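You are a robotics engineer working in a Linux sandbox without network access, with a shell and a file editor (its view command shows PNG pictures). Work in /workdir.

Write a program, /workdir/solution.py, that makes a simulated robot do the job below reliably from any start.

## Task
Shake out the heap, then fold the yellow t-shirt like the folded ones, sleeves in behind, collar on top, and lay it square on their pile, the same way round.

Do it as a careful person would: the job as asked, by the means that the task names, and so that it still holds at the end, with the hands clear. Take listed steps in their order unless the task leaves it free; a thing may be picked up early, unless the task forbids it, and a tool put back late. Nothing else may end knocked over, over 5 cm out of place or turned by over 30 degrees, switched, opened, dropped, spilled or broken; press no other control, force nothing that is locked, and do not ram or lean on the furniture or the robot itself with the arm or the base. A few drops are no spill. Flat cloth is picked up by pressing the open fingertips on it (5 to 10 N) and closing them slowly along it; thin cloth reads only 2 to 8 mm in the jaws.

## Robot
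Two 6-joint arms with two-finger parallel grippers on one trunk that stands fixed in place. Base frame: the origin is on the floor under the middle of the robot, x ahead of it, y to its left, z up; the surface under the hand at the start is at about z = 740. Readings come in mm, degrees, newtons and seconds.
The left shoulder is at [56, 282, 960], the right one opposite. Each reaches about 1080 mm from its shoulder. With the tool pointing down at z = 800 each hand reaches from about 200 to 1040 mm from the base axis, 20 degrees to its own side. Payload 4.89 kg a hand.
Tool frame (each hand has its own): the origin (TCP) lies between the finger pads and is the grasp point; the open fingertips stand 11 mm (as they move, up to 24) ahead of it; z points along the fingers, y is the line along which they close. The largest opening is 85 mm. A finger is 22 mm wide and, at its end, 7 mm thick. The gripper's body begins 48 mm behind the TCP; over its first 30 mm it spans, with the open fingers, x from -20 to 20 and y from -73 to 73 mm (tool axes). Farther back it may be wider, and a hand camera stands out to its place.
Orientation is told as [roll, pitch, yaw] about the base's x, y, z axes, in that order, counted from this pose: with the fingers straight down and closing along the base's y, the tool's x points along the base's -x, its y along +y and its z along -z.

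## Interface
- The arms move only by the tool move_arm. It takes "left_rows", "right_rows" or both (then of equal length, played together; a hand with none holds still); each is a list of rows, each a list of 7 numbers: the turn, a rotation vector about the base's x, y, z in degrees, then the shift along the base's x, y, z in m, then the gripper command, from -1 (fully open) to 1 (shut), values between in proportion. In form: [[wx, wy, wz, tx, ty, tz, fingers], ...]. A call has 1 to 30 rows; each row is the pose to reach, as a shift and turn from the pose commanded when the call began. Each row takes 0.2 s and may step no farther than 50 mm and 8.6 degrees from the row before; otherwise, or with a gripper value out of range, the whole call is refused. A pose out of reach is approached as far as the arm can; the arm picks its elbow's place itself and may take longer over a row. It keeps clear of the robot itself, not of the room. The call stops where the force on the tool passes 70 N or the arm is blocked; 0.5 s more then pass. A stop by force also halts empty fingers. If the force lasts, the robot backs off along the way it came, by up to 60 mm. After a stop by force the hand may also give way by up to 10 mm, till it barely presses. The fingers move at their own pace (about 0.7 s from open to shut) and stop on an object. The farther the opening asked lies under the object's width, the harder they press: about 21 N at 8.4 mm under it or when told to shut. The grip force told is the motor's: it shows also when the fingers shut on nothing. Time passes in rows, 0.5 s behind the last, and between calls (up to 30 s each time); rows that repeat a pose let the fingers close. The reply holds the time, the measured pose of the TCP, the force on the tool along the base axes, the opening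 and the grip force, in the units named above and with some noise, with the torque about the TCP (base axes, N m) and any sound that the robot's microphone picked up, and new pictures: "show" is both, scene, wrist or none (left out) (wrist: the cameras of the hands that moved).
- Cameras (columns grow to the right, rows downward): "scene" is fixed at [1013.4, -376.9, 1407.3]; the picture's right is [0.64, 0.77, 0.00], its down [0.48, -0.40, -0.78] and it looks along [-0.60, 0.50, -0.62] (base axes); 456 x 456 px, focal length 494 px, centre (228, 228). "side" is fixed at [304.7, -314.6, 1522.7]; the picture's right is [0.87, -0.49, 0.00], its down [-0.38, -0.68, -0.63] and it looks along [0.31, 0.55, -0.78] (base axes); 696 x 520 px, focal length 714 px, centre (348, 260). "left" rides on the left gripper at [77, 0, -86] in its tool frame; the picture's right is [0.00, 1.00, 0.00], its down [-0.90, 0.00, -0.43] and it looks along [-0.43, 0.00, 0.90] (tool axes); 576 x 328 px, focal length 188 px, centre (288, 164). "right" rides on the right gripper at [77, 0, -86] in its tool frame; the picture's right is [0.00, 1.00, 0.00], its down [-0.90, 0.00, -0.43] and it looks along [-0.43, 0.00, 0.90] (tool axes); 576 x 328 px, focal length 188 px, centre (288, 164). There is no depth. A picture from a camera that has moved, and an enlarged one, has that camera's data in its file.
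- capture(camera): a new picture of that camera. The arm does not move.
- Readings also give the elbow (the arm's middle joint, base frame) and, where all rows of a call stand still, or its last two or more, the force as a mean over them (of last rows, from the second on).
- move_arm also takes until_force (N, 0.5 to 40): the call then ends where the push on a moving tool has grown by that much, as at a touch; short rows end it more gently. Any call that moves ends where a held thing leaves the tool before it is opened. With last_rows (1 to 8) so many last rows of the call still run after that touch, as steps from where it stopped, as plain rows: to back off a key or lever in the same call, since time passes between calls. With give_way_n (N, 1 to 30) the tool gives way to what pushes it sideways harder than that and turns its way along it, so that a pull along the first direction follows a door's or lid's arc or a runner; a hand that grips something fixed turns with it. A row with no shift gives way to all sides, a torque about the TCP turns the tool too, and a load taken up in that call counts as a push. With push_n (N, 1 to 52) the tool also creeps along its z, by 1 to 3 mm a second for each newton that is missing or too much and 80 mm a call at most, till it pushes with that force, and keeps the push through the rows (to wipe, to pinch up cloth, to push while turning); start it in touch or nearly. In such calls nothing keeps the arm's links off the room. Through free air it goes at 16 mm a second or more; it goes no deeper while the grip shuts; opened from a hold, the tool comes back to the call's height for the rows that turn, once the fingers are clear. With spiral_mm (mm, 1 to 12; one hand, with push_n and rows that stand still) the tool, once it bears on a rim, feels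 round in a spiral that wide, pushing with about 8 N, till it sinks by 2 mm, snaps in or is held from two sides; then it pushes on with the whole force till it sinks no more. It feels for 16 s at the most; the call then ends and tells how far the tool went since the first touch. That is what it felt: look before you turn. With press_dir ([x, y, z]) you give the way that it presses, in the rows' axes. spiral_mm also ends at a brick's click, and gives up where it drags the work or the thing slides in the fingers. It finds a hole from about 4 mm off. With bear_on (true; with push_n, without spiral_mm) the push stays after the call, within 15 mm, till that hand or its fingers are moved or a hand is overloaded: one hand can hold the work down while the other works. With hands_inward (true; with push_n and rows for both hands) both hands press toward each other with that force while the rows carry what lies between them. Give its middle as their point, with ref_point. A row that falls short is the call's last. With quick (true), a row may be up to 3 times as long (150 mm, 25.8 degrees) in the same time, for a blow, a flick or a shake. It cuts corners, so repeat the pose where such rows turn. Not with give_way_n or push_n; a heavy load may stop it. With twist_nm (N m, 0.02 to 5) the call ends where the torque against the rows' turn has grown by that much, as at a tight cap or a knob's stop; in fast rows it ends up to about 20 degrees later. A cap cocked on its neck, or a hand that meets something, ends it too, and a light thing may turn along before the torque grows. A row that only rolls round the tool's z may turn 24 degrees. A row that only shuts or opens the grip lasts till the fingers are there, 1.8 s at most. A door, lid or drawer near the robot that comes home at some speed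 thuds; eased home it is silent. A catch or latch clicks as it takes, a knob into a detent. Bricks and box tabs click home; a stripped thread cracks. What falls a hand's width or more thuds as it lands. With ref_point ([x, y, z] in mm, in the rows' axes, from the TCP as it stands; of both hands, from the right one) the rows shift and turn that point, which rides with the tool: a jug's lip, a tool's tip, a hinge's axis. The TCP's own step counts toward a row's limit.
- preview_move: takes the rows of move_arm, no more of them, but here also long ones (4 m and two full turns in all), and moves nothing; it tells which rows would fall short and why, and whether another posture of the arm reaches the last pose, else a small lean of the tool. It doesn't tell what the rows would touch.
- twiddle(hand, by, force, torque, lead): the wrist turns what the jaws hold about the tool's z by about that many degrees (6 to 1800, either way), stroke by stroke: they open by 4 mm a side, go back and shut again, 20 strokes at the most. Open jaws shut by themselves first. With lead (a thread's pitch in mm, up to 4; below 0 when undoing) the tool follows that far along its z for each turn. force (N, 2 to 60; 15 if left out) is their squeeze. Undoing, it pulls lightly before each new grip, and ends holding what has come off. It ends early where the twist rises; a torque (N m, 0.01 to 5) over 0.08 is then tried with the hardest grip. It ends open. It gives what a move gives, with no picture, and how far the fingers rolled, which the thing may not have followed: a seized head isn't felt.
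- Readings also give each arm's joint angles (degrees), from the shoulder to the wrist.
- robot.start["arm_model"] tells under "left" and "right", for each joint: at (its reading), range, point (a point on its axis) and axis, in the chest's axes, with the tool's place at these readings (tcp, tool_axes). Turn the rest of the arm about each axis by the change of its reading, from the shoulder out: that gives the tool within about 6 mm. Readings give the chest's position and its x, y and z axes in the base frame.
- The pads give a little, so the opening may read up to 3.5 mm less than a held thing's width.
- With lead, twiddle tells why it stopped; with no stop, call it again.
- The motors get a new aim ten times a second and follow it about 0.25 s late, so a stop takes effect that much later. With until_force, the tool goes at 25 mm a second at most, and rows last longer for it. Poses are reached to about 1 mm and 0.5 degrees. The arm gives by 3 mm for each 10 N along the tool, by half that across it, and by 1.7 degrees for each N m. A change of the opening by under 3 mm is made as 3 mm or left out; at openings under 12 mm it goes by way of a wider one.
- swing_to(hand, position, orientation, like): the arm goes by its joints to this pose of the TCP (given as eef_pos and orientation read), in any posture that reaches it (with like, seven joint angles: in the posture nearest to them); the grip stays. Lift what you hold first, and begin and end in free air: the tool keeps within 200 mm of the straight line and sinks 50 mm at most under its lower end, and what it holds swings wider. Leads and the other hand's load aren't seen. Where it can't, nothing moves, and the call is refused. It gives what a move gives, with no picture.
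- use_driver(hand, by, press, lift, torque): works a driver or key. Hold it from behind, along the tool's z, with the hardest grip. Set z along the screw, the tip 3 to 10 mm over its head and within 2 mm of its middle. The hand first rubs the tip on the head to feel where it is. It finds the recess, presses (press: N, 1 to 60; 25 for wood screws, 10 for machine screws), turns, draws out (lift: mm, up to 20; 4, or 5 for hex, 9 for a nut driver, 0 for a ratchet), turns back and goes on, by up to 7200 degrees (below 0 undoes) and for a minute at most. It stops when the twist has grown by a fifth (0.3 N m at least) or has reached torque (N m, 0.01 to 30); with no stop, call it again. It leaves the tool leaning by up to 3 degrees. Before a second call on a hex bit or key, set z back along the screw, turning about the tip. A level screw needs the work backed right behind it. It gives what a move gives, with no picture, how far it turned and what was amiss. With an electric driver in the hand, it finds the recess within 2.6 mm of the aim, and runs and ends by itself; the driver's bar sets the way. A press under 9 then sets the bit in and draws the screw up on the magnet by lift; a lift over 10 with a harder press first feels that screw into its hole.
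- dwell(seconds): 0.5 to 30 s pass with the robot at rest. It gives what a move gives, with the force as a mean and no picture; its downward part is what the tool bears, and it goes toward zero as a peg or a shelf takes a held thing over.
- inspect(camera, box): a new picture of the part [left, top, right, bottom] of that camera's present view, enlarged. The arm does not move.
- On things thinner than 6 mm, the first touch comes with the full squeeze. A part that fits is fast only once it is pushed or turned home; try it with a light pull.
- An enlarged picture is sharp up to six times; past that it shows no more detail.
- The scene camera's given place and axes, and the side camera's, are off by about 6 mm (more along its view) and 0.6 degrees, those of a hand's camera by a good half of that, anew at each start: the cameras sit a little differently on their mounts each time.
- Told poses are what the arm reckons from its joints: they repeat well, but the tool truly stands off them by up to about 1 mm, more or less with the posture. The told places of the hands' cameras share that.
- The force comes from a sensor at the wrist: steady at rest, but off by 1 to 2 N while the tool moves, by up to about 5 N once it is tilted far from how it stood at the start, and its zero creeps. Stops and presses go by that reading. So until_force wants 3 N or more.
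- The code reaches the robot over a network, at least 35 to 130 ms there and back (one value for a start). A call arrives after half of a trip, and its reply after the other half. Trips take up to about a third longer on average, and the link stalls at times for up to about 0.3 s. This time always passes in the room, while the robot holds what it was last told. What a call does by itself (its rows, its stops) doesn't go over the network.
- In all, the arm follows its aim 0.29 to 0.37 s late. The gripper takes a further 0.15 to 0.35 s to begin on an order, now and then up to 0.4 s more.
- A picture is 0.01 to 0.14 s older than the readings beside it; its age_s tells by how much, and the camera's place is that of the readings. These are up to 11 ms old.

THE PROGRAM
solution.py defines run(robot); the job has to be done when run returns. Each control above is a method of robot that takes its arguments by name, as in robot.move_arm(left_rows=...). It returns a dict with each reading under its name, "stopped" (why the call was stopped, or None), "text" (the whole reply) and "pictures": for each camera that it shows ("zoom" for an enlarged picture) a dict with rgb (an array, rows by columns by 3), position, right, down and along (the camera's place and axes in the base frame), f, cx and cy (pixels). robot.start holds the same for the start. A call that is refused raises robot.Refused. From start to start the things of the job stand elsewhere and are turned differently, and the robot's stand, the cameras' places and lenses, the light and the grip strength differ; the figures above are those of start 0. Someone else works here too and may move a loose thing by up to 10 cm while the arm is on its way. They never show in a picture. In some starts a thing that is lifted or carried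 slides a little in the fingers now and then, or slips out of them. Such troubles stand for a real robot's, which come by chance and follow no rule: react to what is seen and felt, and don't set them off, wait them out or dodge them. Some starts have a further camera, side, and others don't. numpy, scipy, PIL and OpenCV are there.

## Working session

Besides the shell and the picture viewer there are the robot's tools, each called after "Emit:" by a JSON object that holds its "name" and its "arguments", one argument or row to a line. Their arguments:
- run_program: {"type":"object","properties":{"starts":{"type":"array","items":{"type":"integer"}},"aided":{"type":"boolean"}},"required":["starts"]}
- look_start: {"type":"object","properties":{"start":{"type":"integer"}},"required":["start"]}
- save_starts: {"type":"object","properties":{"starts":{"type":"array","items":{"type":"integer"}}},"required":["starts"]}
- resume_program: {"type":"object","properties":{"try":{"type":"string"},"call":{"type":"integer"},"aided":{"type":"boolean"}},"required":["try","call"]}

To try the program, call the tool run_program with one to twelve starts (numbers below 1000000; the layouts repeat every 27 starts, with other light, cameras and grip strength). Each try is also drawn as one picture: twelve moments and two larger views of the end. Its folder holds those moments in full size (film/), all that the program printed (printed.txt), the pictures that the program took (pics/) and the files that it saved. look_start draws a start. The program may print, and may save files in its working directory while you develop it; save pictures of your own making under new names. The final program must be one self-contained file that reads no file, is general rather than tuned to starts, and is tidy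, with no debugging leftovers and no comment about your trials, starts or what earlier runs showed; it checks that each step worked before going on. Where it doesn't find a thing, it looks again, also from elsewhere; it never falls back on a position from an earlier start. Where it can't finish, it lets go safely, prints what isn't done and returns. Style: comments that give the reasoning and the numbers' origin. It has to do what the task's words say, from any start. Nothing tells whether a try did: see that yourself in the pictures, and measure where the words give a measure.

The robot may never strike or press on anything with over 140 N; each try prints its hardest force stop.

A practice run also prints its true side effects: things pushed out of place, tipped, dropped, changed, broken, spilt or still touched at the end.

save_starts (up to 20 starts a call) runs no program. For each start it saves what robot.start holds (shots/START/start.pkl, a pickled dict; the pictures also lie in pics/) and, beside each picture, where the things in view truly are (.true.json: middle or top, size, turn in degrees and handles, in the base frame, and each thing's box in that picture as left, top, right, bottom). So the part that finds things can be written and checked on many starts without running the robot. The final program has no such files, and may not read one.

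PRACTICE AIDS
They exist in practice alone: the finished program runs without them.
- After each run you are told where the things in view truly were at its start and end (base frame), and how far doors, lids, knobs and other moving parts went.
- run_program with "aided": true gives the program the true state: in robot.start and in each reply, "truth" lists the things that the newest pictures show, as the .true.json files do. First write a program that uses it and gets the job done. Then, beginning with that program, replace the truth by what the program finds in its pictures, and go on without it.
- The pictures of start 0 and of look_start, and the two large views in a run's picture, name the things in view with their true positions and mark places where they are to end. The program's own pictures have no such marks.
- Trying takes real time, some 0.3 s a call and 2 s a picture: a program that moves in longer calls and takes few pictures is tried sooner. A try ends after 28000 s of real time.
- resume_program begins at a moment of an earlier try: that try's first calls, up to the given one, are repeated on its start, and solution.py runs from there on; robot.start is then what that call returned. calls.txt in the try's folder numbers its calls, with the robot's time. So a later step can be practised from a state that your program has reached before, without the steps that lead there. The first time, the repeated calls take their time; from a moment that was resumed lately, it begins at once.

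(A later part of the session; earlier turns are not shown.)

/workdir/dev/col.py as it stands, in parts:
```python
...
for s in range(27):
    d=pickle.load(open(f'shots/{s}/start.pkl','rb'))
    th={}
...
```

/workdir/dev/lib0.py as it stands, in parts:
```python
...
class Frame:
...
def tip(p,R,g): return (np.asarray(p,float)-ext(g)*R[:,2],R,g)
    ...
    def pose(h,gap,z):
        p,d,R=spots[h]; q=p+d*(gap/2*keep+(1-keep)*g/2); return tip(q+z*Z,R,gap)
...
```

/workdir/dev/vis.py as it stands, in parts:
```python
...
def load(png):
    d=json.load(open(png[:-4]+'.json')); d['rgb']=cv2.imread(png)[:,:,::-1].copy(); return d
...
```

View /workdir/dev/o.png

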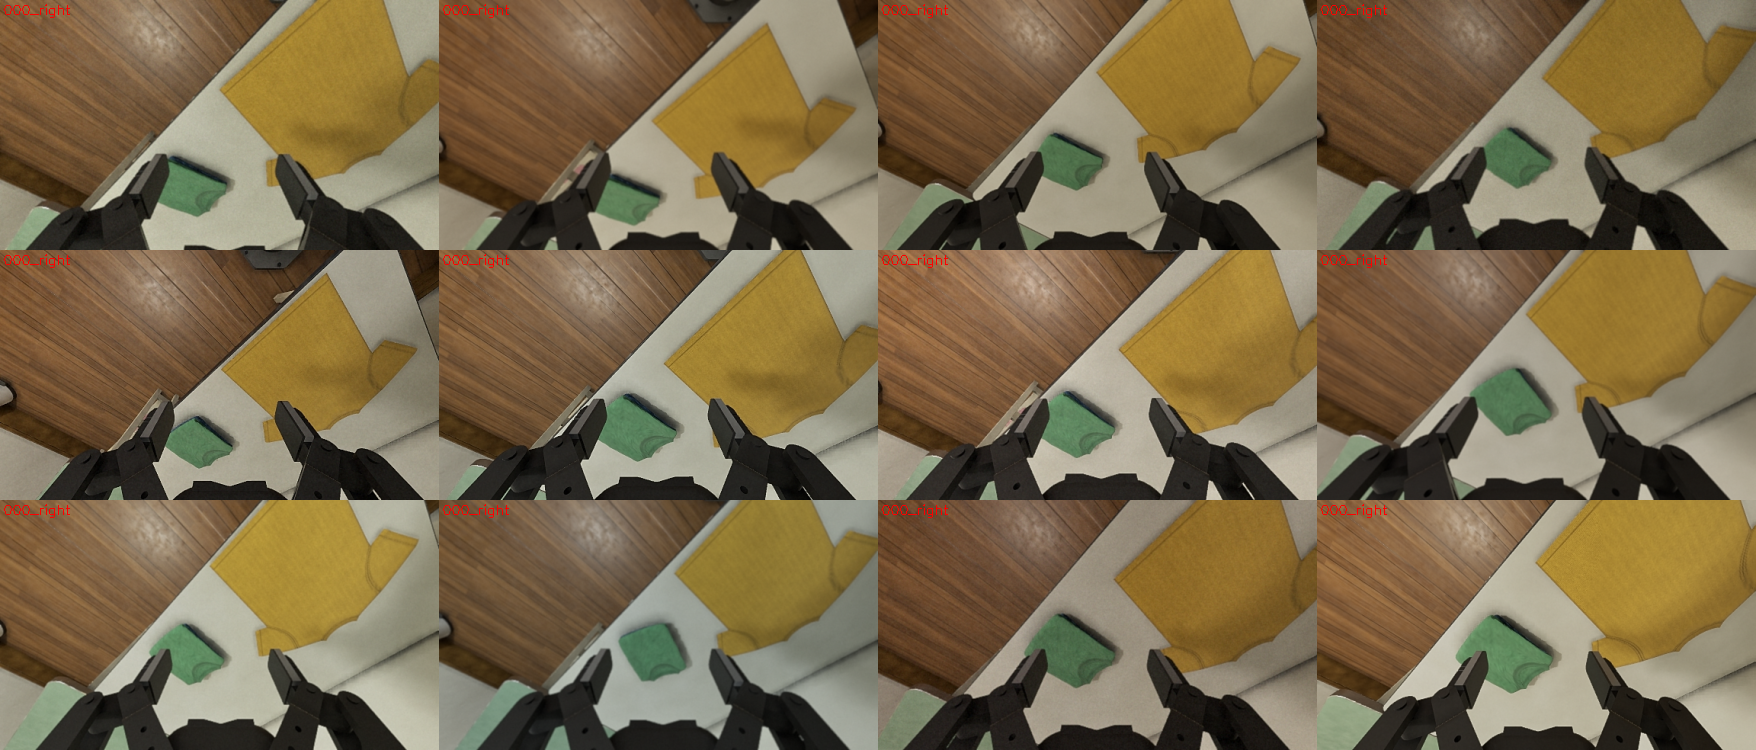

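```bash
cd /workdir; cat dev/e1.py; cat runs/004_start0/printed.txt | head -40; cat runs/004_start0/calls.txt; echo; cat runs/006_start7/printed.txt | head -60; python3 -c "
import json;print(json.load(open('runs/011_start7/pics/070_zoom.json')))
import cv2;print(cv2.imread('runs/011_start7/pics/070_zoom.png').shape)"
```

```text
def run(robot):
    b=Bot(robot); F=shirt_frame(b.truth()); print(F.o,F.yaw)
    print(F.inv(b.truth()['own_corners']))
    R=down(F.yaw)
    g=40
    b.go({'right':[(F(-145,35,900),R,g),(F(-145,35,775),R,g)],'left':[(F(-215,335,900),R,g),(F(-215,335,775),R,g)]},tag='above')
    for h in ('left','right'):
        p=b.cmd[h][0]
        b.go({h:[(p-30*Z,None,None)]},step=4,until_force=5,tag='touch')
    b.snap('left','right')
    paths={h:[(*b.cmd[h],x) for x in np.linspace(g,0,9)[1:]]+[(*b.cmd[h],0)]*2 for h in ('left','right')}
    b.play(paths,tag='pinch',push_n=7,resync=True)
    b.snap('left','right')
    b.go({h:[(b.cmd[h][0]+30*Z+10*F.u,None,None)] for h in ('left','right')},step=10,tag='lift',show='both')
    print(b.truth())
[{'name': 'yellow t-shirt', 'centre': [579.0, -50.0, 742.0], 'corners': [[486.0, 211.0, 743.0], [297.0, -92.0, 742.0], [529.0, -331.0, 742.0], [837.0, -151.0, 743.0]], 'top_z': 748.0, 'own_corners': [[529.0, -331.0, 742.0], [297.0, -92.0, 742.0], [486.0, 211.0, 743.0], [837.0, -151.0, 743.0]], 'lies_open': 1.0, 'neck': [725.0, 91.0, 742.0]}, {'name': 'folded green t-shirt', 'centre': [764.0, -405.0, 771.0], 'size': [189.0, 229.0, 21.0], 'yaw': -34.0, 'tilt': 0, 'foot_top_z': [761.0, 782.0]}, {'name': 'folded blue t-shirt', 'centre': [773.0, -395.0, 750.0], 'size': [189.0, 229.0, 21.0], 'yaw': -37.0, 'tilt': 0, 'foot_top_z': [738.0, 762.0]}]
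['Refused', 'start']
time_s: 3.6
left_eef_pos: [680.6, 268.2, 1009.2]
left_orientation: [0.0, 0.0, 0.0]
left_ft_force: [0.0, 0.0, -0.1]
left_mean force: [0.02, -0.02, -0.07]
left_moment: [0.0, 0.0, 0.0]
left_finger_gap: 85.3
left_finger_force: 0.0
left_joint angles: [1.6, 20.3, 0.0, 85.5, 105.8, 90.0, 1.6]
left_elbow: [208.1, 409.2, 1358.0]
right_eef_pos: [545.1, -280.3, 977.2]
right_orientation: [0.0, -0.1, 0.0]
right_ft_force: [0.1, -0.2, 0.2]
right_mean force: [-0.08, -0.12, 0.08]
right_moment: [0.03, 0.01, 0.0]
right_finger_gap: 85.3
right_finger_force: 0.1
right_joint angles: [0.6, 4.1, 0.0, 110.7, 115.0, 90.0, 0.7]
right_elbow: [90.0, -413.1, 1384.0]
chest position: [-0.0, -0.1, 959.9]
chest axes: [[1.0, 0.0, 0.0], [0.0, 1.0, 0.0], [0.0, 0.0, 1.0]]
dict_keys(['stopped', 'text', 'time_s', 'left_eef_pos', 'left_orientation', 'left_ft_force', 'left_mean force', 'left_moment', 'left_finger_gap', 'left_finger_force', 'left_joint angles', 'left_elbow', 'right_eef_pos', 'right_orientation', 'right_ft_force', 'right_mean force', 'right_moment', 'right_finger_gap', 'right_finger_force', 'right_joint angles', 'right_elbow', 'chest position', 'chest axes', 'truth', 'pictures'])
Traceback (most recent call last):
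  File "solution.py", line 9, in run
    r=robot.move_arm(left_rows=rowsl,right_rows=rows,show='both')
Refused: row 1 steps farther than a row can; nothing moved
1 3.6 s dwell

[ 467.5 -174.     0. ] 46.35392691080155
shift 60
[     3r    3.3s] above stop=None
      left [521.4, 227.4, 773.8] [0.1, -0.1, 46.3] F [0.2, -0.5, 0.4] gap 40.5 0.1
      right [371.8, -47.7, 774.6] [-0.2, -0.1, 46.1] F [0.2, -0.2, 0.2] gap 40.0 0.1
      >> ["left joints allow a turn about the tool's z of: [220.0, -120.0]", "right joints allow a turn about the tool's z of: [180.0, -160.0]"]
[    25r    6.4s] pinch stop=None
      left [536.2, 214.4, 766.5] [0.0, -0.1, 46.3] F [-1.3, 1.3, 3.3] gap 3.5 23.9
      right [386.8, -61.7, 766.3] [0.1, -0.2, 46.2] F [-0.9, 0.9, 3.4] gap 3.5 21.1
      >> ["left joints allow a turn about the tool's z of: [230.0, -120.0]", "right joints allow a turn about the tool's z of: [190.0, -160.0]"]
[    43r    7.8s] shift stop=None
      left [493.1, 254.8, 772.2] [-0.1, -0.1, 46.3] F [-0.1, -0.8, -0.7] gap 3.5 23.3
      right [342.9, -20.6, 771.8] [0.1, -0.2, 46.2] F [-0.1, -0.4, 0.0] gap 3.5 21.5
      >> ["left joints allow a turn about the tool's z of: [220.0, -120.0]", "right joints allow a turn about the tool's z of: [180.0, -160.0]"]
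[    76r   11.3s] fold stop=None
      left [683.3, 73.5, 773.2] [40.0, 0.0, 46.5] F [0.1, -1.6, 1.4] gap 3.5 23.8
      right [415.6, -89.7, 773.8] [39.8, 0.2, 46.2] F [-1.1, 1.0, -0.9] gap 3.5 20.7
      >> ["left joints allow a turn about the tool's z of: [240.0, -100.0]", "right joints allow a turn about the tool's z of: [210.0, -130.0]"]
[    90r   13.3s] open stop=None
      left [683.1, 73.6, 772.9] [40.0, 0.0, 46.5] F [0.1, -1.8, 1.5] gap 22.5 0.0
      right [415.4, -89.5, 773.8] [39.8, 0.2, 46.2] F [-1.1, 1.0, -1.4] gap 22.5 0.1
      >> ["left joints allow a turn about the tool's z of: [240.0, -100.0]", "right joints allow a turn about the tool's z of: [210.0, -130.0]"]
[    95r   14.9s] away stop=None
      left [702.0, 55.7, 864.1] [39.9, 0.0, 46.5] F [-0.3, -2.4, 0.8] gap 22.5 0.1
      right [433.4, -107.2, 864.1] [39.7, 0.2, 46.2] F [-0.4, 0.1, -2.0] gap 22.5 0.0
      >> ["left joints allow a turn about the tool's z of: [250.0, -100.0]", "right joints allow a turn about the tool's z of: [220.0, -130.0]"]
[    98r   17.1s] look stop=None
      left [535.7, 216.9, 999.9] [-0.3, 15.0, 46.4] F [0.0, 0.5, 0.7] gap 85.2 0.0
      right [649.0, -70.1, 1000.1] [-0.1, 15.1, 46.2] F [-0.5, 1.0, -0.9] gap 85.2 0.0
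      >> ["left joints allow a turn about the tool's z of: [220.0, -120.0]", "right joints allow a turn about the tool's z of: [200.0, -150.0]"]
{'name': 'yellow t-shirt', 'centre': [604.0, 9.0, 744.0], 'corners': [[655.0, 232.0, 751.0], [358.0, -72.0, 753.0], [538.0, -250.0, 742.0], [842.0, -64.0, 742.0]], 'top_z': 759.0, 'own_corners': [[538.0, -250.0, 742.0], [403.0, -109.0, 756.0], [691.0, 74.0, 759.0], [842.0, -64.0, 742.0]], 'lies_open': 0.79, 'neck': [723.0, 175.0, 742.0]}
[[163.  -6. 742.]
 [-32.   3. 756.]
 [ 51. 334. 759.]
 [255. 338. 742.]] [  4. 429. 742.]
[   102r   20.3s] above stop=None
      left [822.9, -59.4, 773.8] [0.0, 0.2, 46.3] F [0.0, -0.3, 0.1] gap 40.5 0.0
      right [554.7, -221.9, 774.1] [-0.1, 0.1, 46.3] F [0.1, 0.0, -0.4] gap 40.5 0.1
      >> ["left joints allow a turn about the tool's z of: [240.0, -100.0]", "right joints allow a turn about the tool's z of: [210.0, -130.0]"]
[   122r   23.4s] pinch stop=None
      left [808.3, -46.0, 766.7] [-0.1, 0.2, 46.3] F [0.4, -1.6, 2.5] gap 3.5 21.3
      right [539.7, -208.6, 766.5] [0.0, -0.2, 46.3] F [0.4, -1.5, 3.7] gap 4.0 22.7
      >> ["left joints allow a turn about the tool's z of: [240.0, -100.0]", "right joints allow a turn about the tool's z of: [210.0, -130.0]"]
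[   162r   26.8s] fold stop=None
      left [617.7, 136.0, 774.2] [-40.2, 0.0, 46.6] F [-2.0, 1.5, -1.5] gap 3.2 20.6
      right [467.9, -139.9, 773.7] [-40.0, 0.1, 46.2] F [0.3, 0.8, 0.5] gap 3.5 21.5
      >> ["left joints allow a turn about the tool's z of: [230.0, -110.0]", "right joints allow a turn about the tool's z of: [180.0, -160.0]"]
[   173r   28.6s] open stop=None
      left [617.7, 136.1, 774.0] [-40.2, 0.1, 46.6] F [-1.8, 0.8, -1.2] gap 22.0 0.1
      right [467.9, -139.9, 773.6] [-40.0, 0.1, 46.2] F [0.4, 0.7, 0.6] gap 21.5 0.1
      >> ["left joints allow a turn about the tool's z of: [230.0, -110.0]", "right joints allow a turn about the tool's z of: [180.0, -160.0]"]
[   179r   30.3s] away stop=None
      left [598.8, 154.3, 863.8] [-40.1, 0.1, 46.6] F [-2.0, 1.2, -2.2] gap 22.5 0.2
      right [449.1, -122.1, 864.3] [-40.0, 0.1, 46.2] F [0.8, 0.7, -0.4] gap 21.5 0.1
      >> ["left joints allow a turn about the tool's z of: [230.0, -110.0]", "right joints allow a turn about the tool's z of: [180.0, -160.0]"]
[   181r   32.1s] look stop=None
      left [535.6, 216.9, 999.9] [-0.2, 14.7, 46.6] F [0.2, 0.7, -0.4] gap 85.2 0.0
      right [649.2, -71.0, 1000.5] [-0.1, 15.0, 46.4] F [-0.2, 1.6, -0.8] gap 84.8 0.1
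      >> ["left joints allow a turn about the tool's z of: [220.0, -120.0]", "right joints allow a turn about the tool's z of: [200.0, -150.0]"]
{'name': 'yellow t-shirt', 'centre': [581.0, 29.0, 747.0], 'corners': [[657.0, 229.0, 750.0], [360.0, -75.0, 753.0], [490.0, -203.0, 743.0], [779.0, 114.0, 749.0]], 'top_z': 768.0, 'own_corners': [[445.0, -160.0, 759.0], [405.0, -112.0, 756.0], [684.0, 81.0, 756.0], [619.0, 136.0, 767.0]], 'lies_open': 0.51, 'neck': [725.0, 171.0, 742.0]}
{'position': [727.6, -390.2, 1082.6], 'right': [-0.721, 0.6929, 0.0054], 'down': [0.6814, 0.7076, 0.187], 'along': [0.1258, 0.1384, -0.9824], 'f': 330.3, 'cx': 289.8, 'cy': 147.3, 'age_s': 0.113}
(328, 576, 3)
```

```bash
mkdir -p /workdir/dev/src; cd /workdir/dev/src; cat > a_base.py <<'E'
"""Folds the yellow t-shirt and lays it on the pile of folded ones.

Lengths are mm, angles degrees, forces N. Each garment has its own frame: v runs towards its collar,
u to the right of that.
"""
from collections import namedtuple

import cv2
import numpy as np
from scipy.spatial import cKDTree
from scipy.spatial.transform import Rotation

UP = np.array([0., 0., 1.])
HANDS = ('left', 'right')
OPEN = 85.              # the jaws' largest opening
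TABLE_TOLD = 740.       # the height given for the top; a touch measures it


class Trouble(Exception):
    """A step did not work and cannot be put right."""


# ---------------------------------------------------------------- geometry

def wrap(angle):
    return (angle + 180.) % 360. - 180.


def turn(axis, angle):
    return Rotation.from_rotvec(np.radians(angle) * np.asarray(axis) / np.linalg.norm(axis)).as_matrix()


def down(yaw):
    """Tool axes with the fingers down. They close across the heading yaw; the camera trails behind."""
    return turn(UP, yaw) @ np.diag([-1., 1., -1.])


def heading(vector):
    return np.degrees(np.arctan2(vector[1], vector[0]))


class Frame:
    """A place on the table, with v along the heading yaw."""

    def __init__(self, origin, yaw):
        self.origin = np.array([origin[0], origin[1], 0.])
        self.yaw = wrap(yaw)
        self.v = turn(UP, yaw)[:, 0]
        self.u = np.cross(self.v, UP)

    def __call__(self, u, v, z=0.):
        return self.origin + u * self.u + v * self.v + z * UP

    def local(self, points):
        return (np.asarray(points)[..., :2] - self.origin[:2]) @ np.stack([self.u[:2], self.v[:2]], 1)

    def world(self, points):
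        return self.origin[:2] + np.asarray(points) @ np.stack([self.u[:2], self.v[:2]])

    def moved(self, u=0., v=0., yaw=0.):
        return Frame(self(u, v), self.yaw + yaw)


# ---------------------------------------------------------------- arms

# tip is the point midway between the fingertips, since it is they that meet the table and the cloth.
Pose = namedtuple('Pose', 'tip axes gap')

# From the arm model: each arm turns about an upright axis here, and its wrist lies 134 mm inboard of it.
ARM_BASE = {'left': np.array([60., 420., 960.]), 'right': np.array([60., -420., 960.])}
WRIST_ASIDE = {'left': -134., 'right': 134.}
ARM_LENGTH = 803.       # upper arm and forearm make 817; the rest keeps the elbow from locking


def overhang(gap):
    """How far the fingertips stand ahead of the TCP: 11 when open, 24 when shut, on links 57 long."""
    return np.sqrt(57.15 ** 2 - (gap / 2 - 5) ** 2) - 32.9


def tcp(pose):
    return pose.tip - overhang(pose.gap) * pose.axes[:, 2]


def shortfall(hand, pose):
    """By how much the arm is too short for the pose; below zero it reaches."""
    along = pose.axes[:, 2]
    wrist = tcp(pose) - 242. * along - ARM_BASE[hand]       # the last two axes cross 242 behind the TCP
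    swing = np.radians(heading(wrist)) - np.arcsin(WRIST_ASIDE[hand] / max(np.hypot(*wrist[:2]), 135.))
    ahead = np.array([np.cos(swing), np.sin(swing), 0.])
    link = np.cross(along, np.cross(UP, ahead))
    forearm_end = wrist - 100. * link / np.linalg.norm(link)    # and the forearm ends 100 from there
    return np.hypot(forearm_end @ ahead, forearm_end[2]) - ARM_LENGTH


class Arms:
    """Plays paths of poses as rows, and keeps track of the commanded pose that rows count from."""

    def __init__(self, robot):
        self.robot = robot
        self.reading = robot.start
        self.aim = {}
        for hand in HANDS:
            holding = self.reading[hand + '_finger_force'] > 2
            self.aim[hand] = self.measured(hand, 0. if holding else min(self.gap(hand), OPEN))

    def gap(self, hand):
        return self.reading[hand + '_finger_gap']

    def force(self, hand):
        return np.array(self.reading[hand + '_ft_force'])

    def measured(self, hand, gap=None):
        gap = self.aim[hand].gap if gap is None else gap
        axes = Rotation.from_euler('xyz', self.reading[hand + '_orientation'], degrees=True).as_matrix() @ down(0)
        return Pose(np.array(self.reading[hand + '_eef_pos']) + overhang(gap) * axes[:, 2], axes, gap)

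    def shifted(self, hand, by=0., gap=None):
        aim = self.aim[hand]
        return Pose(aim.tip + by, aim.axes, aim.gap if gap is None else gap)

    def move(self, ways, step=44., **options):
        """Takes the hands through their lists of poses, in step with each other and at most step a row.

        Returns whether they got to the end.
        """
        at = {hand: self.aim[hand] for hand in ways}
        rows = []
        for index in range(max(len(way) for way in ways.values())):
            to = {hand: way[min(index, len(way) - 1)] for hand, way in ways.items()}
            turns = {hand: Rotation.from_matrix(to[hand].axes @ at[hand].axes.T).as_rotvec() for hand in ways}
            count = max(max(np.linalg.norm(to[hand].tip - at[hand].tip) / step,
                            np.linalg.norm(tcp(to[hand]) - tcp(at[hand])) / 47.,
                            np.degrees(np.linalg.norm(turns[hand])) / 8.4, 1.) for hand in ways)
            for part in np.linspace(0, 1, int(np.ceil(count - 1e-6)) + 1)[1:]:
                rows.append({hand: Pose(at[hand].tip + part * (to[hand].tip - at[hand].tip),
                                        Rotation.from_rotvec(part * turns[hand]).as_matrix() @ at[hand].axes,
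                                        at[hand].gap + part * (to[hand].gap - at[hand].gap)) for hand in ways})
            at = to
        return all(self._play(rows[first:first + 30], options) for first in range(0, len(rows), 30))

    def _play(self, rows, options):
        call = {}
        for hand in rows[0]:
            aim = self.aim[hand]
            call[hand + '_rows'] = [
                [*Rotation.from_matrix(row[hand].axes @ aim.axes.T).as_rotvec(degrees=True).tolist(),
                 *((tcp(row[hand]) - tcp(aim)) / 1000).tolist(),
                 float(np.clip(1 - 2 * row[hand].gap / OPEN, -1, 1))] for row in rows]
        self.reading = self.robot.move_arm(**call, **options)
        arrived = not self.reading['stopped']
        for hand, goal in rows[-1].items():
            here = self.measured(hand, goal.gap)
            miss = np.linalg.norm(here.tip - goal.tip)
            if 'push_n' not in options and miss > 8:
                arrived = False
            # After a stop or a push the commanded pose is where the tool got to. High above the table
            # nothing bends the arm, so the reading also clears what error has gathered in the aim.
            free = here.tip[2] > TABLE_TOLD + 150
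            self.aim[hand] = here if free or not arrived or 'push_n' in options else goal
        return arrived

    def go(self, ways, step=44., **options):
        if not self.move(ways, step, **options):
            raise Trouble('an arm did not get where it was sent: %s' % (self.reading['stopped'] or 'out of reach'))

    def touch(self, hand, depth, force=4.):
        """Lowers the hand by at most depth till it bears on something; returns the fingertips' height."""
        if self.move({hand: [self.shifted(hand, -depth * UP)]}, step=4., until_force=force):
            raise Trouble('the fingers met nothing where a surface was expected')
        return self.aim[hand].tip[2]
E
cat > b_vision.py <<'E'


# ---------------------------------------------------------------- seeing

def mirrored(half):
    return np.array(half + [(-u, v) for u, v in half[::-1]], float)


# Outlines as seen from above, right half, measured in pictures. The open shirt counts from the middle of
# its hem: hem corner, armpit, the cuff's two ends, shoulder seam, collar point, back of the neck.
SHIRT = mirrored([(166.5, 0), (166.5, 263), (203, 250), (260, 338), (145, 408), (53, 450), (25, 436)])
# A folded one counts from its middle: corner of the fold, shoulder, collar point, back of the neck.
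FOLDED = mirrored([(85, -114), (94, -105), (94, 90), (85, 99), (53, 114), (25, 102)])


def colours(picture):
    rgb = cv2.GaussianBlur(picture['rgb'].astype('f4'), (0, 0), 0.8) + 4.    # the offset calms dark grain
    return rgb[..., 0], rgb[..., 1], rgb[..., 2]


def yellowness(picture):
    """Above zero on the shirt. Ratios of colours keep in light and shade."""
    r, g, b = colours(picture)
    # The shirt scores about 0.43, the pale top and the wooden floor under 0.15; green has less red.
    return np.minimum((g - b) / g - np.abs(r - g) / r - 0.26, (r - g) / r + 0.02)


def coolness(picture):
    """Above zero on the folded shirt that tops the pile: red is its weakest colour, by about 0.3."""
    r, g, b = colours(picture)
    return np.minimum((g - r) / g - 0.16, (g - b) / g - 0.05)


def on_level(picture, pixels, z):
    """Where the rays through these pixels meet the height z."""
    rays = (np.array(picture['along'])
            + np.outer(pixels[:, 0] - picture['cx'], picture['right']) / picture['f']
            + np.outer(pixels[:, 1] - picture['cy'], picture['down']) / picture['f'])
    eye = np.array(picture['position'])
    return eye[:2] + rays[:, :2] * ((z - eye[2]) / np.minimum(rays[:, 2:], -0.05))


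def clear_view(picture, wrist=True):
    """The pixels that show the room. A hand's own fingers come up to 0.14 focal lengths below the centre."""
    clear = np.zeros(picture['rgb'].shape[:2], bool)
    clear[1:-1, 1:-1] = True
    if wrist:
        clear[int(picture['cy'] + 0.14 * picture['f']):] = False
    return clear


# edge holds the points of the patch's true outline; whole tells that nothing hides any part of it.
Patch = namedtuple('Patch', 'middle area edge whole')


def patches(picture, score, clear, z, least=4000.):
    """The patches where score is above zero, as they would lie at height z, the largest first."""
    fine = 3        # outlines are traced at a third of a pixel
    mask = cv2.resize(score, None, fx=fine, fy=fine, interpolation=cv2.INTER_LINEAR) > 0
    clear = cv2.resize(clear.astype('u1'), None, fx=fine, fy=fine, interpolation=cv2.INTER_NEAREST)
    mask = cv2.morphologyEx(mask.astype('u1') & clear, cv2.MORPH_OPEN, np.ones((7, 7), 'u1'))
    inner = cv2.erode(clear, np.ones((7, 7), 'u1'))
    found = []
    for contour in cv2.findContours(mask, cv2.RETR_EXTERNAL, cv2.CHAIN_APPROX_NONE)[0]:
        pixels = contour[::2, 0]
        points = on_level(picture, (pixels + 0.5) / fine, z)
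        moments = cv2.moments(points.astype('f4'))
        if moments['m00'] > least:
            true = inner[pixels[:, 1], pixels[:, 0]] > 0
            middle = np.array([moments['m10'], moments['m01']]) / moments['m00']
            found.append(Patch(middle, moments['m00'], points[true], bool(true.all())))
    return sorted(found, key=lambda patch: -patch.area)


def along_outline(outline):
    """Points every 2 mm along a polygon, and its normals there."""
    points, normals = [], []
    for start, end in zip(outline, np.roll(outline, -1, 0)):
        length = np.linalg.norm(end - start)
        parts = np.arange(0, length, 2.) / length
        points.append(start + np.outer(parts, end - start))
        normals.append(np.tile([end[1] - start[1], start[0] - end[0]], (len(parts), 1)) / length)
    return np.concatenate(points), np.concatenate(normals)


# share is the part of the seen edge that lies on the outline, cover the part of the outline that is seen.
Fit = namedtuple('Fit', 'frame share cover error')


def fit_outline(edge, outline, guesses, near=8.):
    """Shifts and turns the outline onto the edge points, from each guess, and returns the best."""
    points, normals = along_outline(outline)
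    tree = cKDTree(points)
    some = edge[::max(1, len(edge) // 300)]
    fits = []
    for frame in guesses:
        for scale in np.geomspace(80, 4, 16):       # far points count less and less
            seen = frame.local(some)
            distance, index = tree.query(seen)
            normal = normals[index]
            weight = 1 / (1 + (distance / scale) ** 2)
            slopes = np.c_[normal, (seen[:, 0] * normal[:, 1] - seen[:, 1] * normal[:, 0]) / 100] * weight[:, None]
            gaps = np.sum((seen - points[index]) * normal, 1) * weight
            du, dv, dturn = np.linalg.solve(slopes.T @ slopes + 0.5 * np.eye(3), slopes.T @ gaps)
            frame = frame.moved(du, dv, np.degrees(dturn / 100))
        seen = frame.local(edge)
        distance = tree.query(seen)[0]
        fits.append(Fit(frame, np.mean(distance < near), np.mean(cKDTree(seen).query(points)[0] < near),
                        np.mean(np.minimum(distance, 2 * near))))
    return min(fits, key=lambda fit: fit.error)


def fit_anyhow(patch, outline):
    """Fits the outline to the patch whichever way round it lies."""
    middle = cv2.moments(outline.astype('f4'))
    back = -middle['m01'] / middle['m00']
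    return fit_outline(patch.edge, outline, [Frame(patch.middle, yaw).moved(v=back) for yaw in range(0, 360, 30)])
E
cd /workdir; cat > dev/tv.py <<'E'
import pickle,json,glob,os,time
exec(open('dev/src/a_base.py').read()+open('dev/src/b_vision.py').read())
np.set_printoptions(precision=1,suppress=True,linewidth=200)
for s in sorted(map(int,os.listdir('shots'))):
    th={}
    for f in glob.glob(f'shots/{s}/pics/*.true.json'):
        for t in json.load(open(f))['things']: th[t['name']]=t
    y=th['yellow t-shirt']; g=th.get('folded green t-shirt')
    c=np.array(y['own_corners']); o=(c[0]+c[1])/2; F=Frame(o,heading(np.array(y['neck'])-o))
    d=pickle.load(open(f'shots/{s}/start.pkl','rb')); out=f'{s:6d}'
    for cam in ('right','left'):
        p=d['pictures'][cam]; t0=time.time()
        ps=patches(p,yellowness(p),clear_view(p),742)
        if ps:
            f=fit_anyhow(ps[0],SHIRT); out+=f' | {cam} n={len(ps)} {F.local(f.frame.origin)} {wrap(f.frame.yaw-F.yaw):.1f} sh {f.share:.2f} cov {f.cover:.2f}'
        ps=patches(p,coolness(p),clear_view(p,False),778)
        out+=f' G {[(int(q.area/1000),q.middle.round().tolist()) for q in ps][:3]}' if cam=='right' else ''
    print(out, g and g['centre'][:2], f'{time.time()-t0:.2f}')
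E
python3 dev/tv.py
```

```text
     0 | right n=1 [-1.7  2.7] -0.2 sh 0.97 cov 0.48 G [(26, [760.0, -390.0])] | left n=1 [-6.4 -1.4] -1.6 sh 1.00 cov 0.47 [764.0, -405.0] 0.11
     1 | right n=1 [-6.1 -0.3] 0.1 sh 1.00 cov 0.59 G [(36, [781.0, -354.0])] | left n=1 [5.3 6.5] 1.0 sh 0.86 cov 0.51 [789.0, -350.0] 0.09
     2 | right n=1 [-2.6  2.8] -0.3 sh 1.00 cov 0.67 G [(26, [784.0, -396.0])] | left n=1 [-4.   0.7] -0.3 sh 1.00 cov 0.65 [793.0, -417.0] 0.09
     3 | right n=1 [ 1.3 -5.1] 0.6 sh 0.70 cov 0.42 G [(34, [793.0, -374.0])] | left n=1 [-1.6 -1.2] -0.4 sh 1.00 cov 0.64 [796.0, -370.0] 0.09
     4 | right n=1 [-0.3  0.3] 0.1 sh 1.00 cov 0.53 G [(31, [801.0, -443.0])] | left n=1 [-6.2 -1.9] -0.3 sh 1.00 cov 0.55 [807.0, -448.0] 0.09
     5 | right n=1 [2.8 1. ] -0.0 sh 0.88 cov 0.57 G [(34, [862.0, -357.0])] | left n=1 [ 0.5 -3.4] 0.3 sh 0.84 cov 0.54 [876.0, -352.0] 0.09
     6 | right n=1 [-0.9  4.4] -0.5 sh 0.96 cov 0.58 G [(34, [884.0, -384.0])] | left n=1 [-1.9  0.8] -0.3 sh 0.86 cov 0.52 [893.0, -380.0] 0.08
     7 | right n=1 [3.6 0.6] -0.0 sh 0.94 cov 0.61 G [(34, [767.0, -343.0])] | left n=1 [-13.   -3.2] -1.2 sh 1.00 cov 0.49 [777.0, -338.0] 0.08
     8 | right n=1 [10.3  2. ] 0.8 sh 0.74 cov 0.47 G [(31, [888.0, -391.0])] | left n=1 [-16.2  -2.6] -2.5 sh 0.83 cov 0.43 [898.0, -391.0] 0.08
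     9 | right n=1 [-0.1  0.1] 0.4 sh 0.85 cov 0.46 G [(33, [838.0, -469.0])] | left n=1 [-2.9 -3.4] -0.5 sh 1.00 cov 0.65 [850.0, -467.0] 0.09
    10 | right n=1 [ 0.  -3.1] -0.2 sh 1.00 cov 0.37 G [(33, [826.0, -407.0])] | left n=1 [-3.5 -1.6] 0.4 sh 0.78 cov 0.54 [831.0, -405.0] 0.09
    11 | right n=1 [-0.1  2.9] 0.1 sh 0.80 cov 0.57 G [(33, [789.0, -351.0])] | left n=1 [ 4.4 -3.1] -0.1 sh 1.00 cov 0.68 [797.0, -353.0] 0.09
    12 | right n=1 [-4.5  6.4] -0.6 sh 1.00 cov 0.53 G [(28, [877.0, -344.0])] | left n=1 [0.2 6.7] 0.5 sh 0.94 cov 0.47 [882.0, -359.0] 0.09
    13 | right n=1 [3.2 5.7] 0.2 sh 1.00 cov 0.53 G [(31, [1067.0, -960.0]), (23, [848.0, -375.0])] | left n=1 [2.6 2.3] 0.3 sh 0.98 cov 0.70 [837.0, -404.0] 0.09
    14 | right n=1 [-2.5  3.3] -0.1 sh 0.96 cov 0.50 G [(35, [791.0, -430.0])] | left n=1 [-9.3 -3. ] -0.5 sh 0.74 cov 0.38 [798.0, -428.0] 0.08
    15 | right n=1 [ 4.7 -3.4] 0.3 sh 0.93 cov 0.38 G [(32, [842.0, -488.0])] | left n=1 [ 1.7 -1.2] 0.5 sh 0.94 cov 0.60 [856.0, -486.0] 0.09
    16 | right n=1 [-0.1  4.1] -0.3 sh 0.96 cov 0.51 G [(31, [871.0, -483.0])] | left n=1 [-21.4  -8.7] -3.4 sh 0.82 cov 0.37 [880.0, -489.0] 0.17
    17 | right n=1 [-1.9  1.2] -0.0 sh 0.73 cov 0.39 G [(33, [834.0, -447.0])] | left n=1 [4.3 3.9] 0.8 sh 0.82 cov 0.44 [844.0, -445.0] 0.19
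    18 | right n=1 [-6.7  0.8] -0.1 sh 1.00 cov 0.26 G [(35, [863.0, -509.0])] | left n=1 [0.5 1.3] -0.0 sh 0.99 cov 0.65 [876.0, -505.0] 0.12
    19 | right n=1 [3.2 1.7] 0.4 sh 0.98 cov 0.49 G [(34, [777.0, -420.0])] | left n=1 [-4.8 -5.2] -0.8 sh 0.99 cov 0.54 [786.0, -419.0] 0.13
    20 | right n=1 [0.4 1.9] -0.1 sh 0.86 cov 0.27 G [(32, [832.0, -353.0])] | left n=1 [2.9 4.9] 0.2 sh 0.97 cov 0.63 [843.0, -354.0] 0.13
    21 | right n=1 [17.3  1.3] 1.1 sh 0.57 cov 0.24 G [(29, [756.0, -408.0])] | left n=1 [10.9  1.3] 2.6 sh 0.93 cov 0.43 [767.0, -416.0] 0.12
    22 | right n=1 [1.1 4.1] 0.0 sh 1.00 cov 0.69 G [(34, [820.0, -305.0])] | left n=1 [-2.6 -1.6] -0.4 sh 1.00 cov 0.64 [823.0, -303.0] 0.13
    23 | right n=1 [ 8.  -1.8] 0.5 sh 0.93 cov 0.49 G [(21, [844.0, -487.0])] | left n=1 [-1.1 -3.7] -0.4 sh 1.00 cov 0.71 None 0.14
    24 | right n=1 [-2.7 -0.7] 0.1 sh 0.97 cov 0.54 G [(23, [808.0, -400.0])] | left n=1 [-0.5  4.8] 0.9 sh 0.73 cov 0.42 [807.0, -431.0] 0.13
    25 | right n=1 [2.5 1.4] 0.5 sh 0.95 cov 0.45 G [(34, [846.0, -396.0])] | left n=1 [4.5 5.1] 0.1 sh 0.94 cov 0.54 [855.0, -397.0] 0.14
    26 | right n=1 [-2.4 -6.7] 0.6 sh 1.00 cov 0.41 G [(34, [776.0, -348.0])] | left n=1 [ 0.1 -6.9] -0.2 sh 1.00 cov 0.59 [786.0, -349.0] 0.13
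    50 | right n=1 [-7.5  2.8] 0.5 sh 0.90 cov 0.46 G [(30, [878.0, -483.0])] | left n=1 [6.4 1.1] 0.4 sh 0.80 cov 0.54 [877.0, -497.0] 0.11
    77 | right n=1 [0.2 5. ] 0.3 sh 1.00 cov 0.56 G [(31, [871.0, -487.0])] | left n=1 [ 1.2 -8.1] -0.3 sh 1.00 cov 0.69 None 0.08
   104 | right n=1 [2.5 3.5] -0.2 sh 1.00 cov 0.71 G [(32, [873.0, -495.0])] | left n=1 [-1.4 -0.7] -0.4 sh 1.00 cov 0.65 [877.0, -498.0] 0.11
  1031 | right n=1 [1.8 2.8] 0.2 sh 0.93 cov 0.67 G [(33, [869.0, -349.0])] | left n=1 [-14.8  -3.1] -2.3 sh 0.96 cov 0.43 [876.0, -352.0] 0.11
  5003 | right n=1 [-3.2  6.4] 0.2 sh 1.00 cov 0.59 G [(35, [889.0, -388.0])] | left n=1 [-0.1  0.9] 0.4 sh 0.90 cov 0.54 None 0.12
 20011 | right n=1 [1.  0.7] 0.1 sh 1.00 cov 0.52 G [(33, [803.0, -445.0])] | left n=1 [4.9 4.2] 0.4 sh 0.89 cov 0.56 [807.0, -447.0] 0.13
 77777 | right n=1 [2.4 2.5] 0.2 sh 0.91 cov 0.44 G [(31, [838.0, -436.0])] | left n=1 [-3.7 -4.5] -1.1 sh 0.99 cov 0.42 [844.0, -445.0] 0.11
123456 | right n=1 [-0.5 -7. ] -0.1 sh 0.92 cov 0.60 G [(34, [867.0, -368.0])] | left n=1 [1.5 7.2] 0.6 sh 0.85 cov 0.50 [882.0, -359.0] 0.12
250001 | right n=1 [ 8.5 -0.6] 0.4 sh 0.87 cov 0.63 G [(31, [889.0, -383.0])] | left n=1 [-12.9  -0.3] -1.2 sh 0.96 cov 0.42 [898.0, -391.0] 0.10
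400003 | right n=1 [6.2 2.8] 0.5 sh 0.74 cov 0.51 G [(46, [1204.0, -1131.0]), (34, [841.0, -398.0]), (16, [1353.0, -870.0])] | left n=1 [-0.   0.1] -0.7 sh 1.00 cov 0.68 [855.0, -397.0] 0.09
555555 | right n=1 [-1.   1.8] -0.5 sh 0.83 cov 0.43 G [(31, [787.0, -366.0])] | left n=1 [1.5 6.9] 0.4 sh 0.89 cov 0.48 [796.0, -370.0] 0.09
700001 | right n=1 [1.8 0.6] 0.4 sh 0.88 cov 0.37 G [(30, [775.0, -344.0])] | left n=1 [1.6 1. ] 0.7 sh 0.68 cov 0.47 [786.0, -349.0] 0.09
850000 | right n=1 [-5.4  3.7] 0.1 sh 1.00 cov 0.42 G [(25, [828.0, -387.0])] | left n=1 [-1.5  3.3] -0.6 sh 1.00 cov 0.70 [837.0, -404.0] 0.09
999999 | right n=1 [  3.7 -15.5] -0.8 sh 0.74 cov 0.51 G [(30, [748.0, -401.0])] | left n=1 [-5.3 -3. ] -0.9 sh 1.00 cov 0.48 [763.0, -405.0] 0.11
```

```bash
cd /workdir; cat > dev/src/z_dbg.py <<'E'


# ======================================================== DEBUG
import time as _time
np.set_printoptions(precision=1,suppress=True,linewidth=220)
_T0=_time.time()
_play0=Arms._play
def _play(self,rows,options):
    ok=_play0(self,rows,options); L=self.reading
    s=f"  [{_time.time()-_T0:4.0f}r {L['time_s']:5.1f}s] n={len(rows)} ok={ok} { {k:v for k,v in options.items() if k!='show'} or ''}"
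    for h in rows[0]:
        m=self.measured(h)
        s+=f" | {h[0]} tip {m.tip} miss {np.linalg.norm(m.tip-rows[-1][h].tip):.1f} F {np.array(L[h+'_ft_force'])} g {L[h+'_finger_gap']}/{L[h+'_finger_force']} sf {max(shortfall(h,r[h]) for r in rows):.0f}"
    print(s)
    extra=[l for l in L['text'].split('\n') if not l.startswith(('left_','right_','chest','time_s')) and 'joints allow' not in l and 'force on the tool changed' not in l]
    if extra: print('      >>',extra)
    return ok
Arms._play=_play
def truth(reading,name):
    for t in reading.get('truth',[]):
        if name in t['name']: return t
def true_shirt(reading):
    t=truth(reading,'yellow'); c=np.array(t['own_corners']); o=(c[0]+c[1])/2
    return Frame(o,heading(np.array(t['neck'])-o))
def true_pile(reading,name='green'):
    t=truth(reading,name); return t and Frame(t['centre'],t['yaw']+90)
def rel(A,B): return 'none' if A is None or B is None else f"{A.local(B.origin)} {wrap(B.yaw-A.yaw):.1f}"
def projp(pic,P):
    d=np.asarray(P,float)-np.array(pic['position']); z=d@np.array(pic['along'])
    return np.array([pic['cx']+pic['f']*(d@np.array(pic['right']))/z, pic['cy']+pic['f']*(d@np.array(pic['down']))/z]),z
def zoom(robot,P,size=380,cams=('scene','side')):
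    for c in cams:
        if c not in robot.start['pictures'] and c in ('side',): 
            try: pic=robot.capture(camera=c)['pictures'][c]
            except Exception: continue
        pic=robot.start['pictures'][c] if c in ('scene','side') and c in robot.start['pictures'] else robot.capture(camera=c)['pictures'][c]
        uv,z=projp(pic,P); r=size/2*pic['f']/z; H,W=pic['rgb'].shape[:2]
        r=min(r,H/2-1); x=np.clip(uv[0],r,W-r); y=np.clip(uv[1],r,H-r)
        robot.inspect(camera=c,box=[int(x-r),int(y-r),int(x+r),int(y+r)])
E
cat > dev/src/t1.py <<'E'
def run(robot):
    arms=Arms(robot); p=robot.start['pictures']['right']
    F=fit_anyhow(patches(p,yellowness(p),clear_view(p),742)[0],SHIRT).frame
    T=true_shirt(robot.start)
    G=min(patches(p,coolness(p),clear_view(p,False),778),key=lambda q:np.linalg.norm(q.middle-F.origin[:2]))
    park=Pose(np.array([430,330,950.]),down(0),OPEN)
    def over(P,yaw,h):
        A=Frame(P,yaw); return Pose(A(0,77-0.16*h,P[2]+h-97),down(yaw),OPEN)
    for yaw,h in ((0,540),(-90,400),(90,400)):
        arms.move({'left':[park],'right':[over(F(0,225,742),F.yaw+yaw,h)]}); r=robot.capture(camera='right'); p=r['pictures']['right']
        f=fit_outline(patches(p,yellowness(p),clear_view(p),742)[0].edge,SHIRT,[F]); print('shirt',yaw,rel(T,f.frame),f[1:])
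    for yaw,h in ((0,330),(-90,330)):
        arms.move({'right':[over(np.array([*G.middle,780]),F.yaw+yaw,h)]}); r=robot.capture(camera='right'); p=r['pictures']['right']
        q=patches(p,coolness(p),clear_view(p),775)[0]
        f=fit_anyhow(q,FOLDED); print('pile',yaw,rel(true_pile(r),f.frame),f[1:],q.area,q.whole)
        if yaw==0: zoom(robot,[*G.middle,780],330,('right',))
E
cat dev/src/{a_base,b_vision,z_dbg,t1}.py > solution.py
```

```text
(no output)
```

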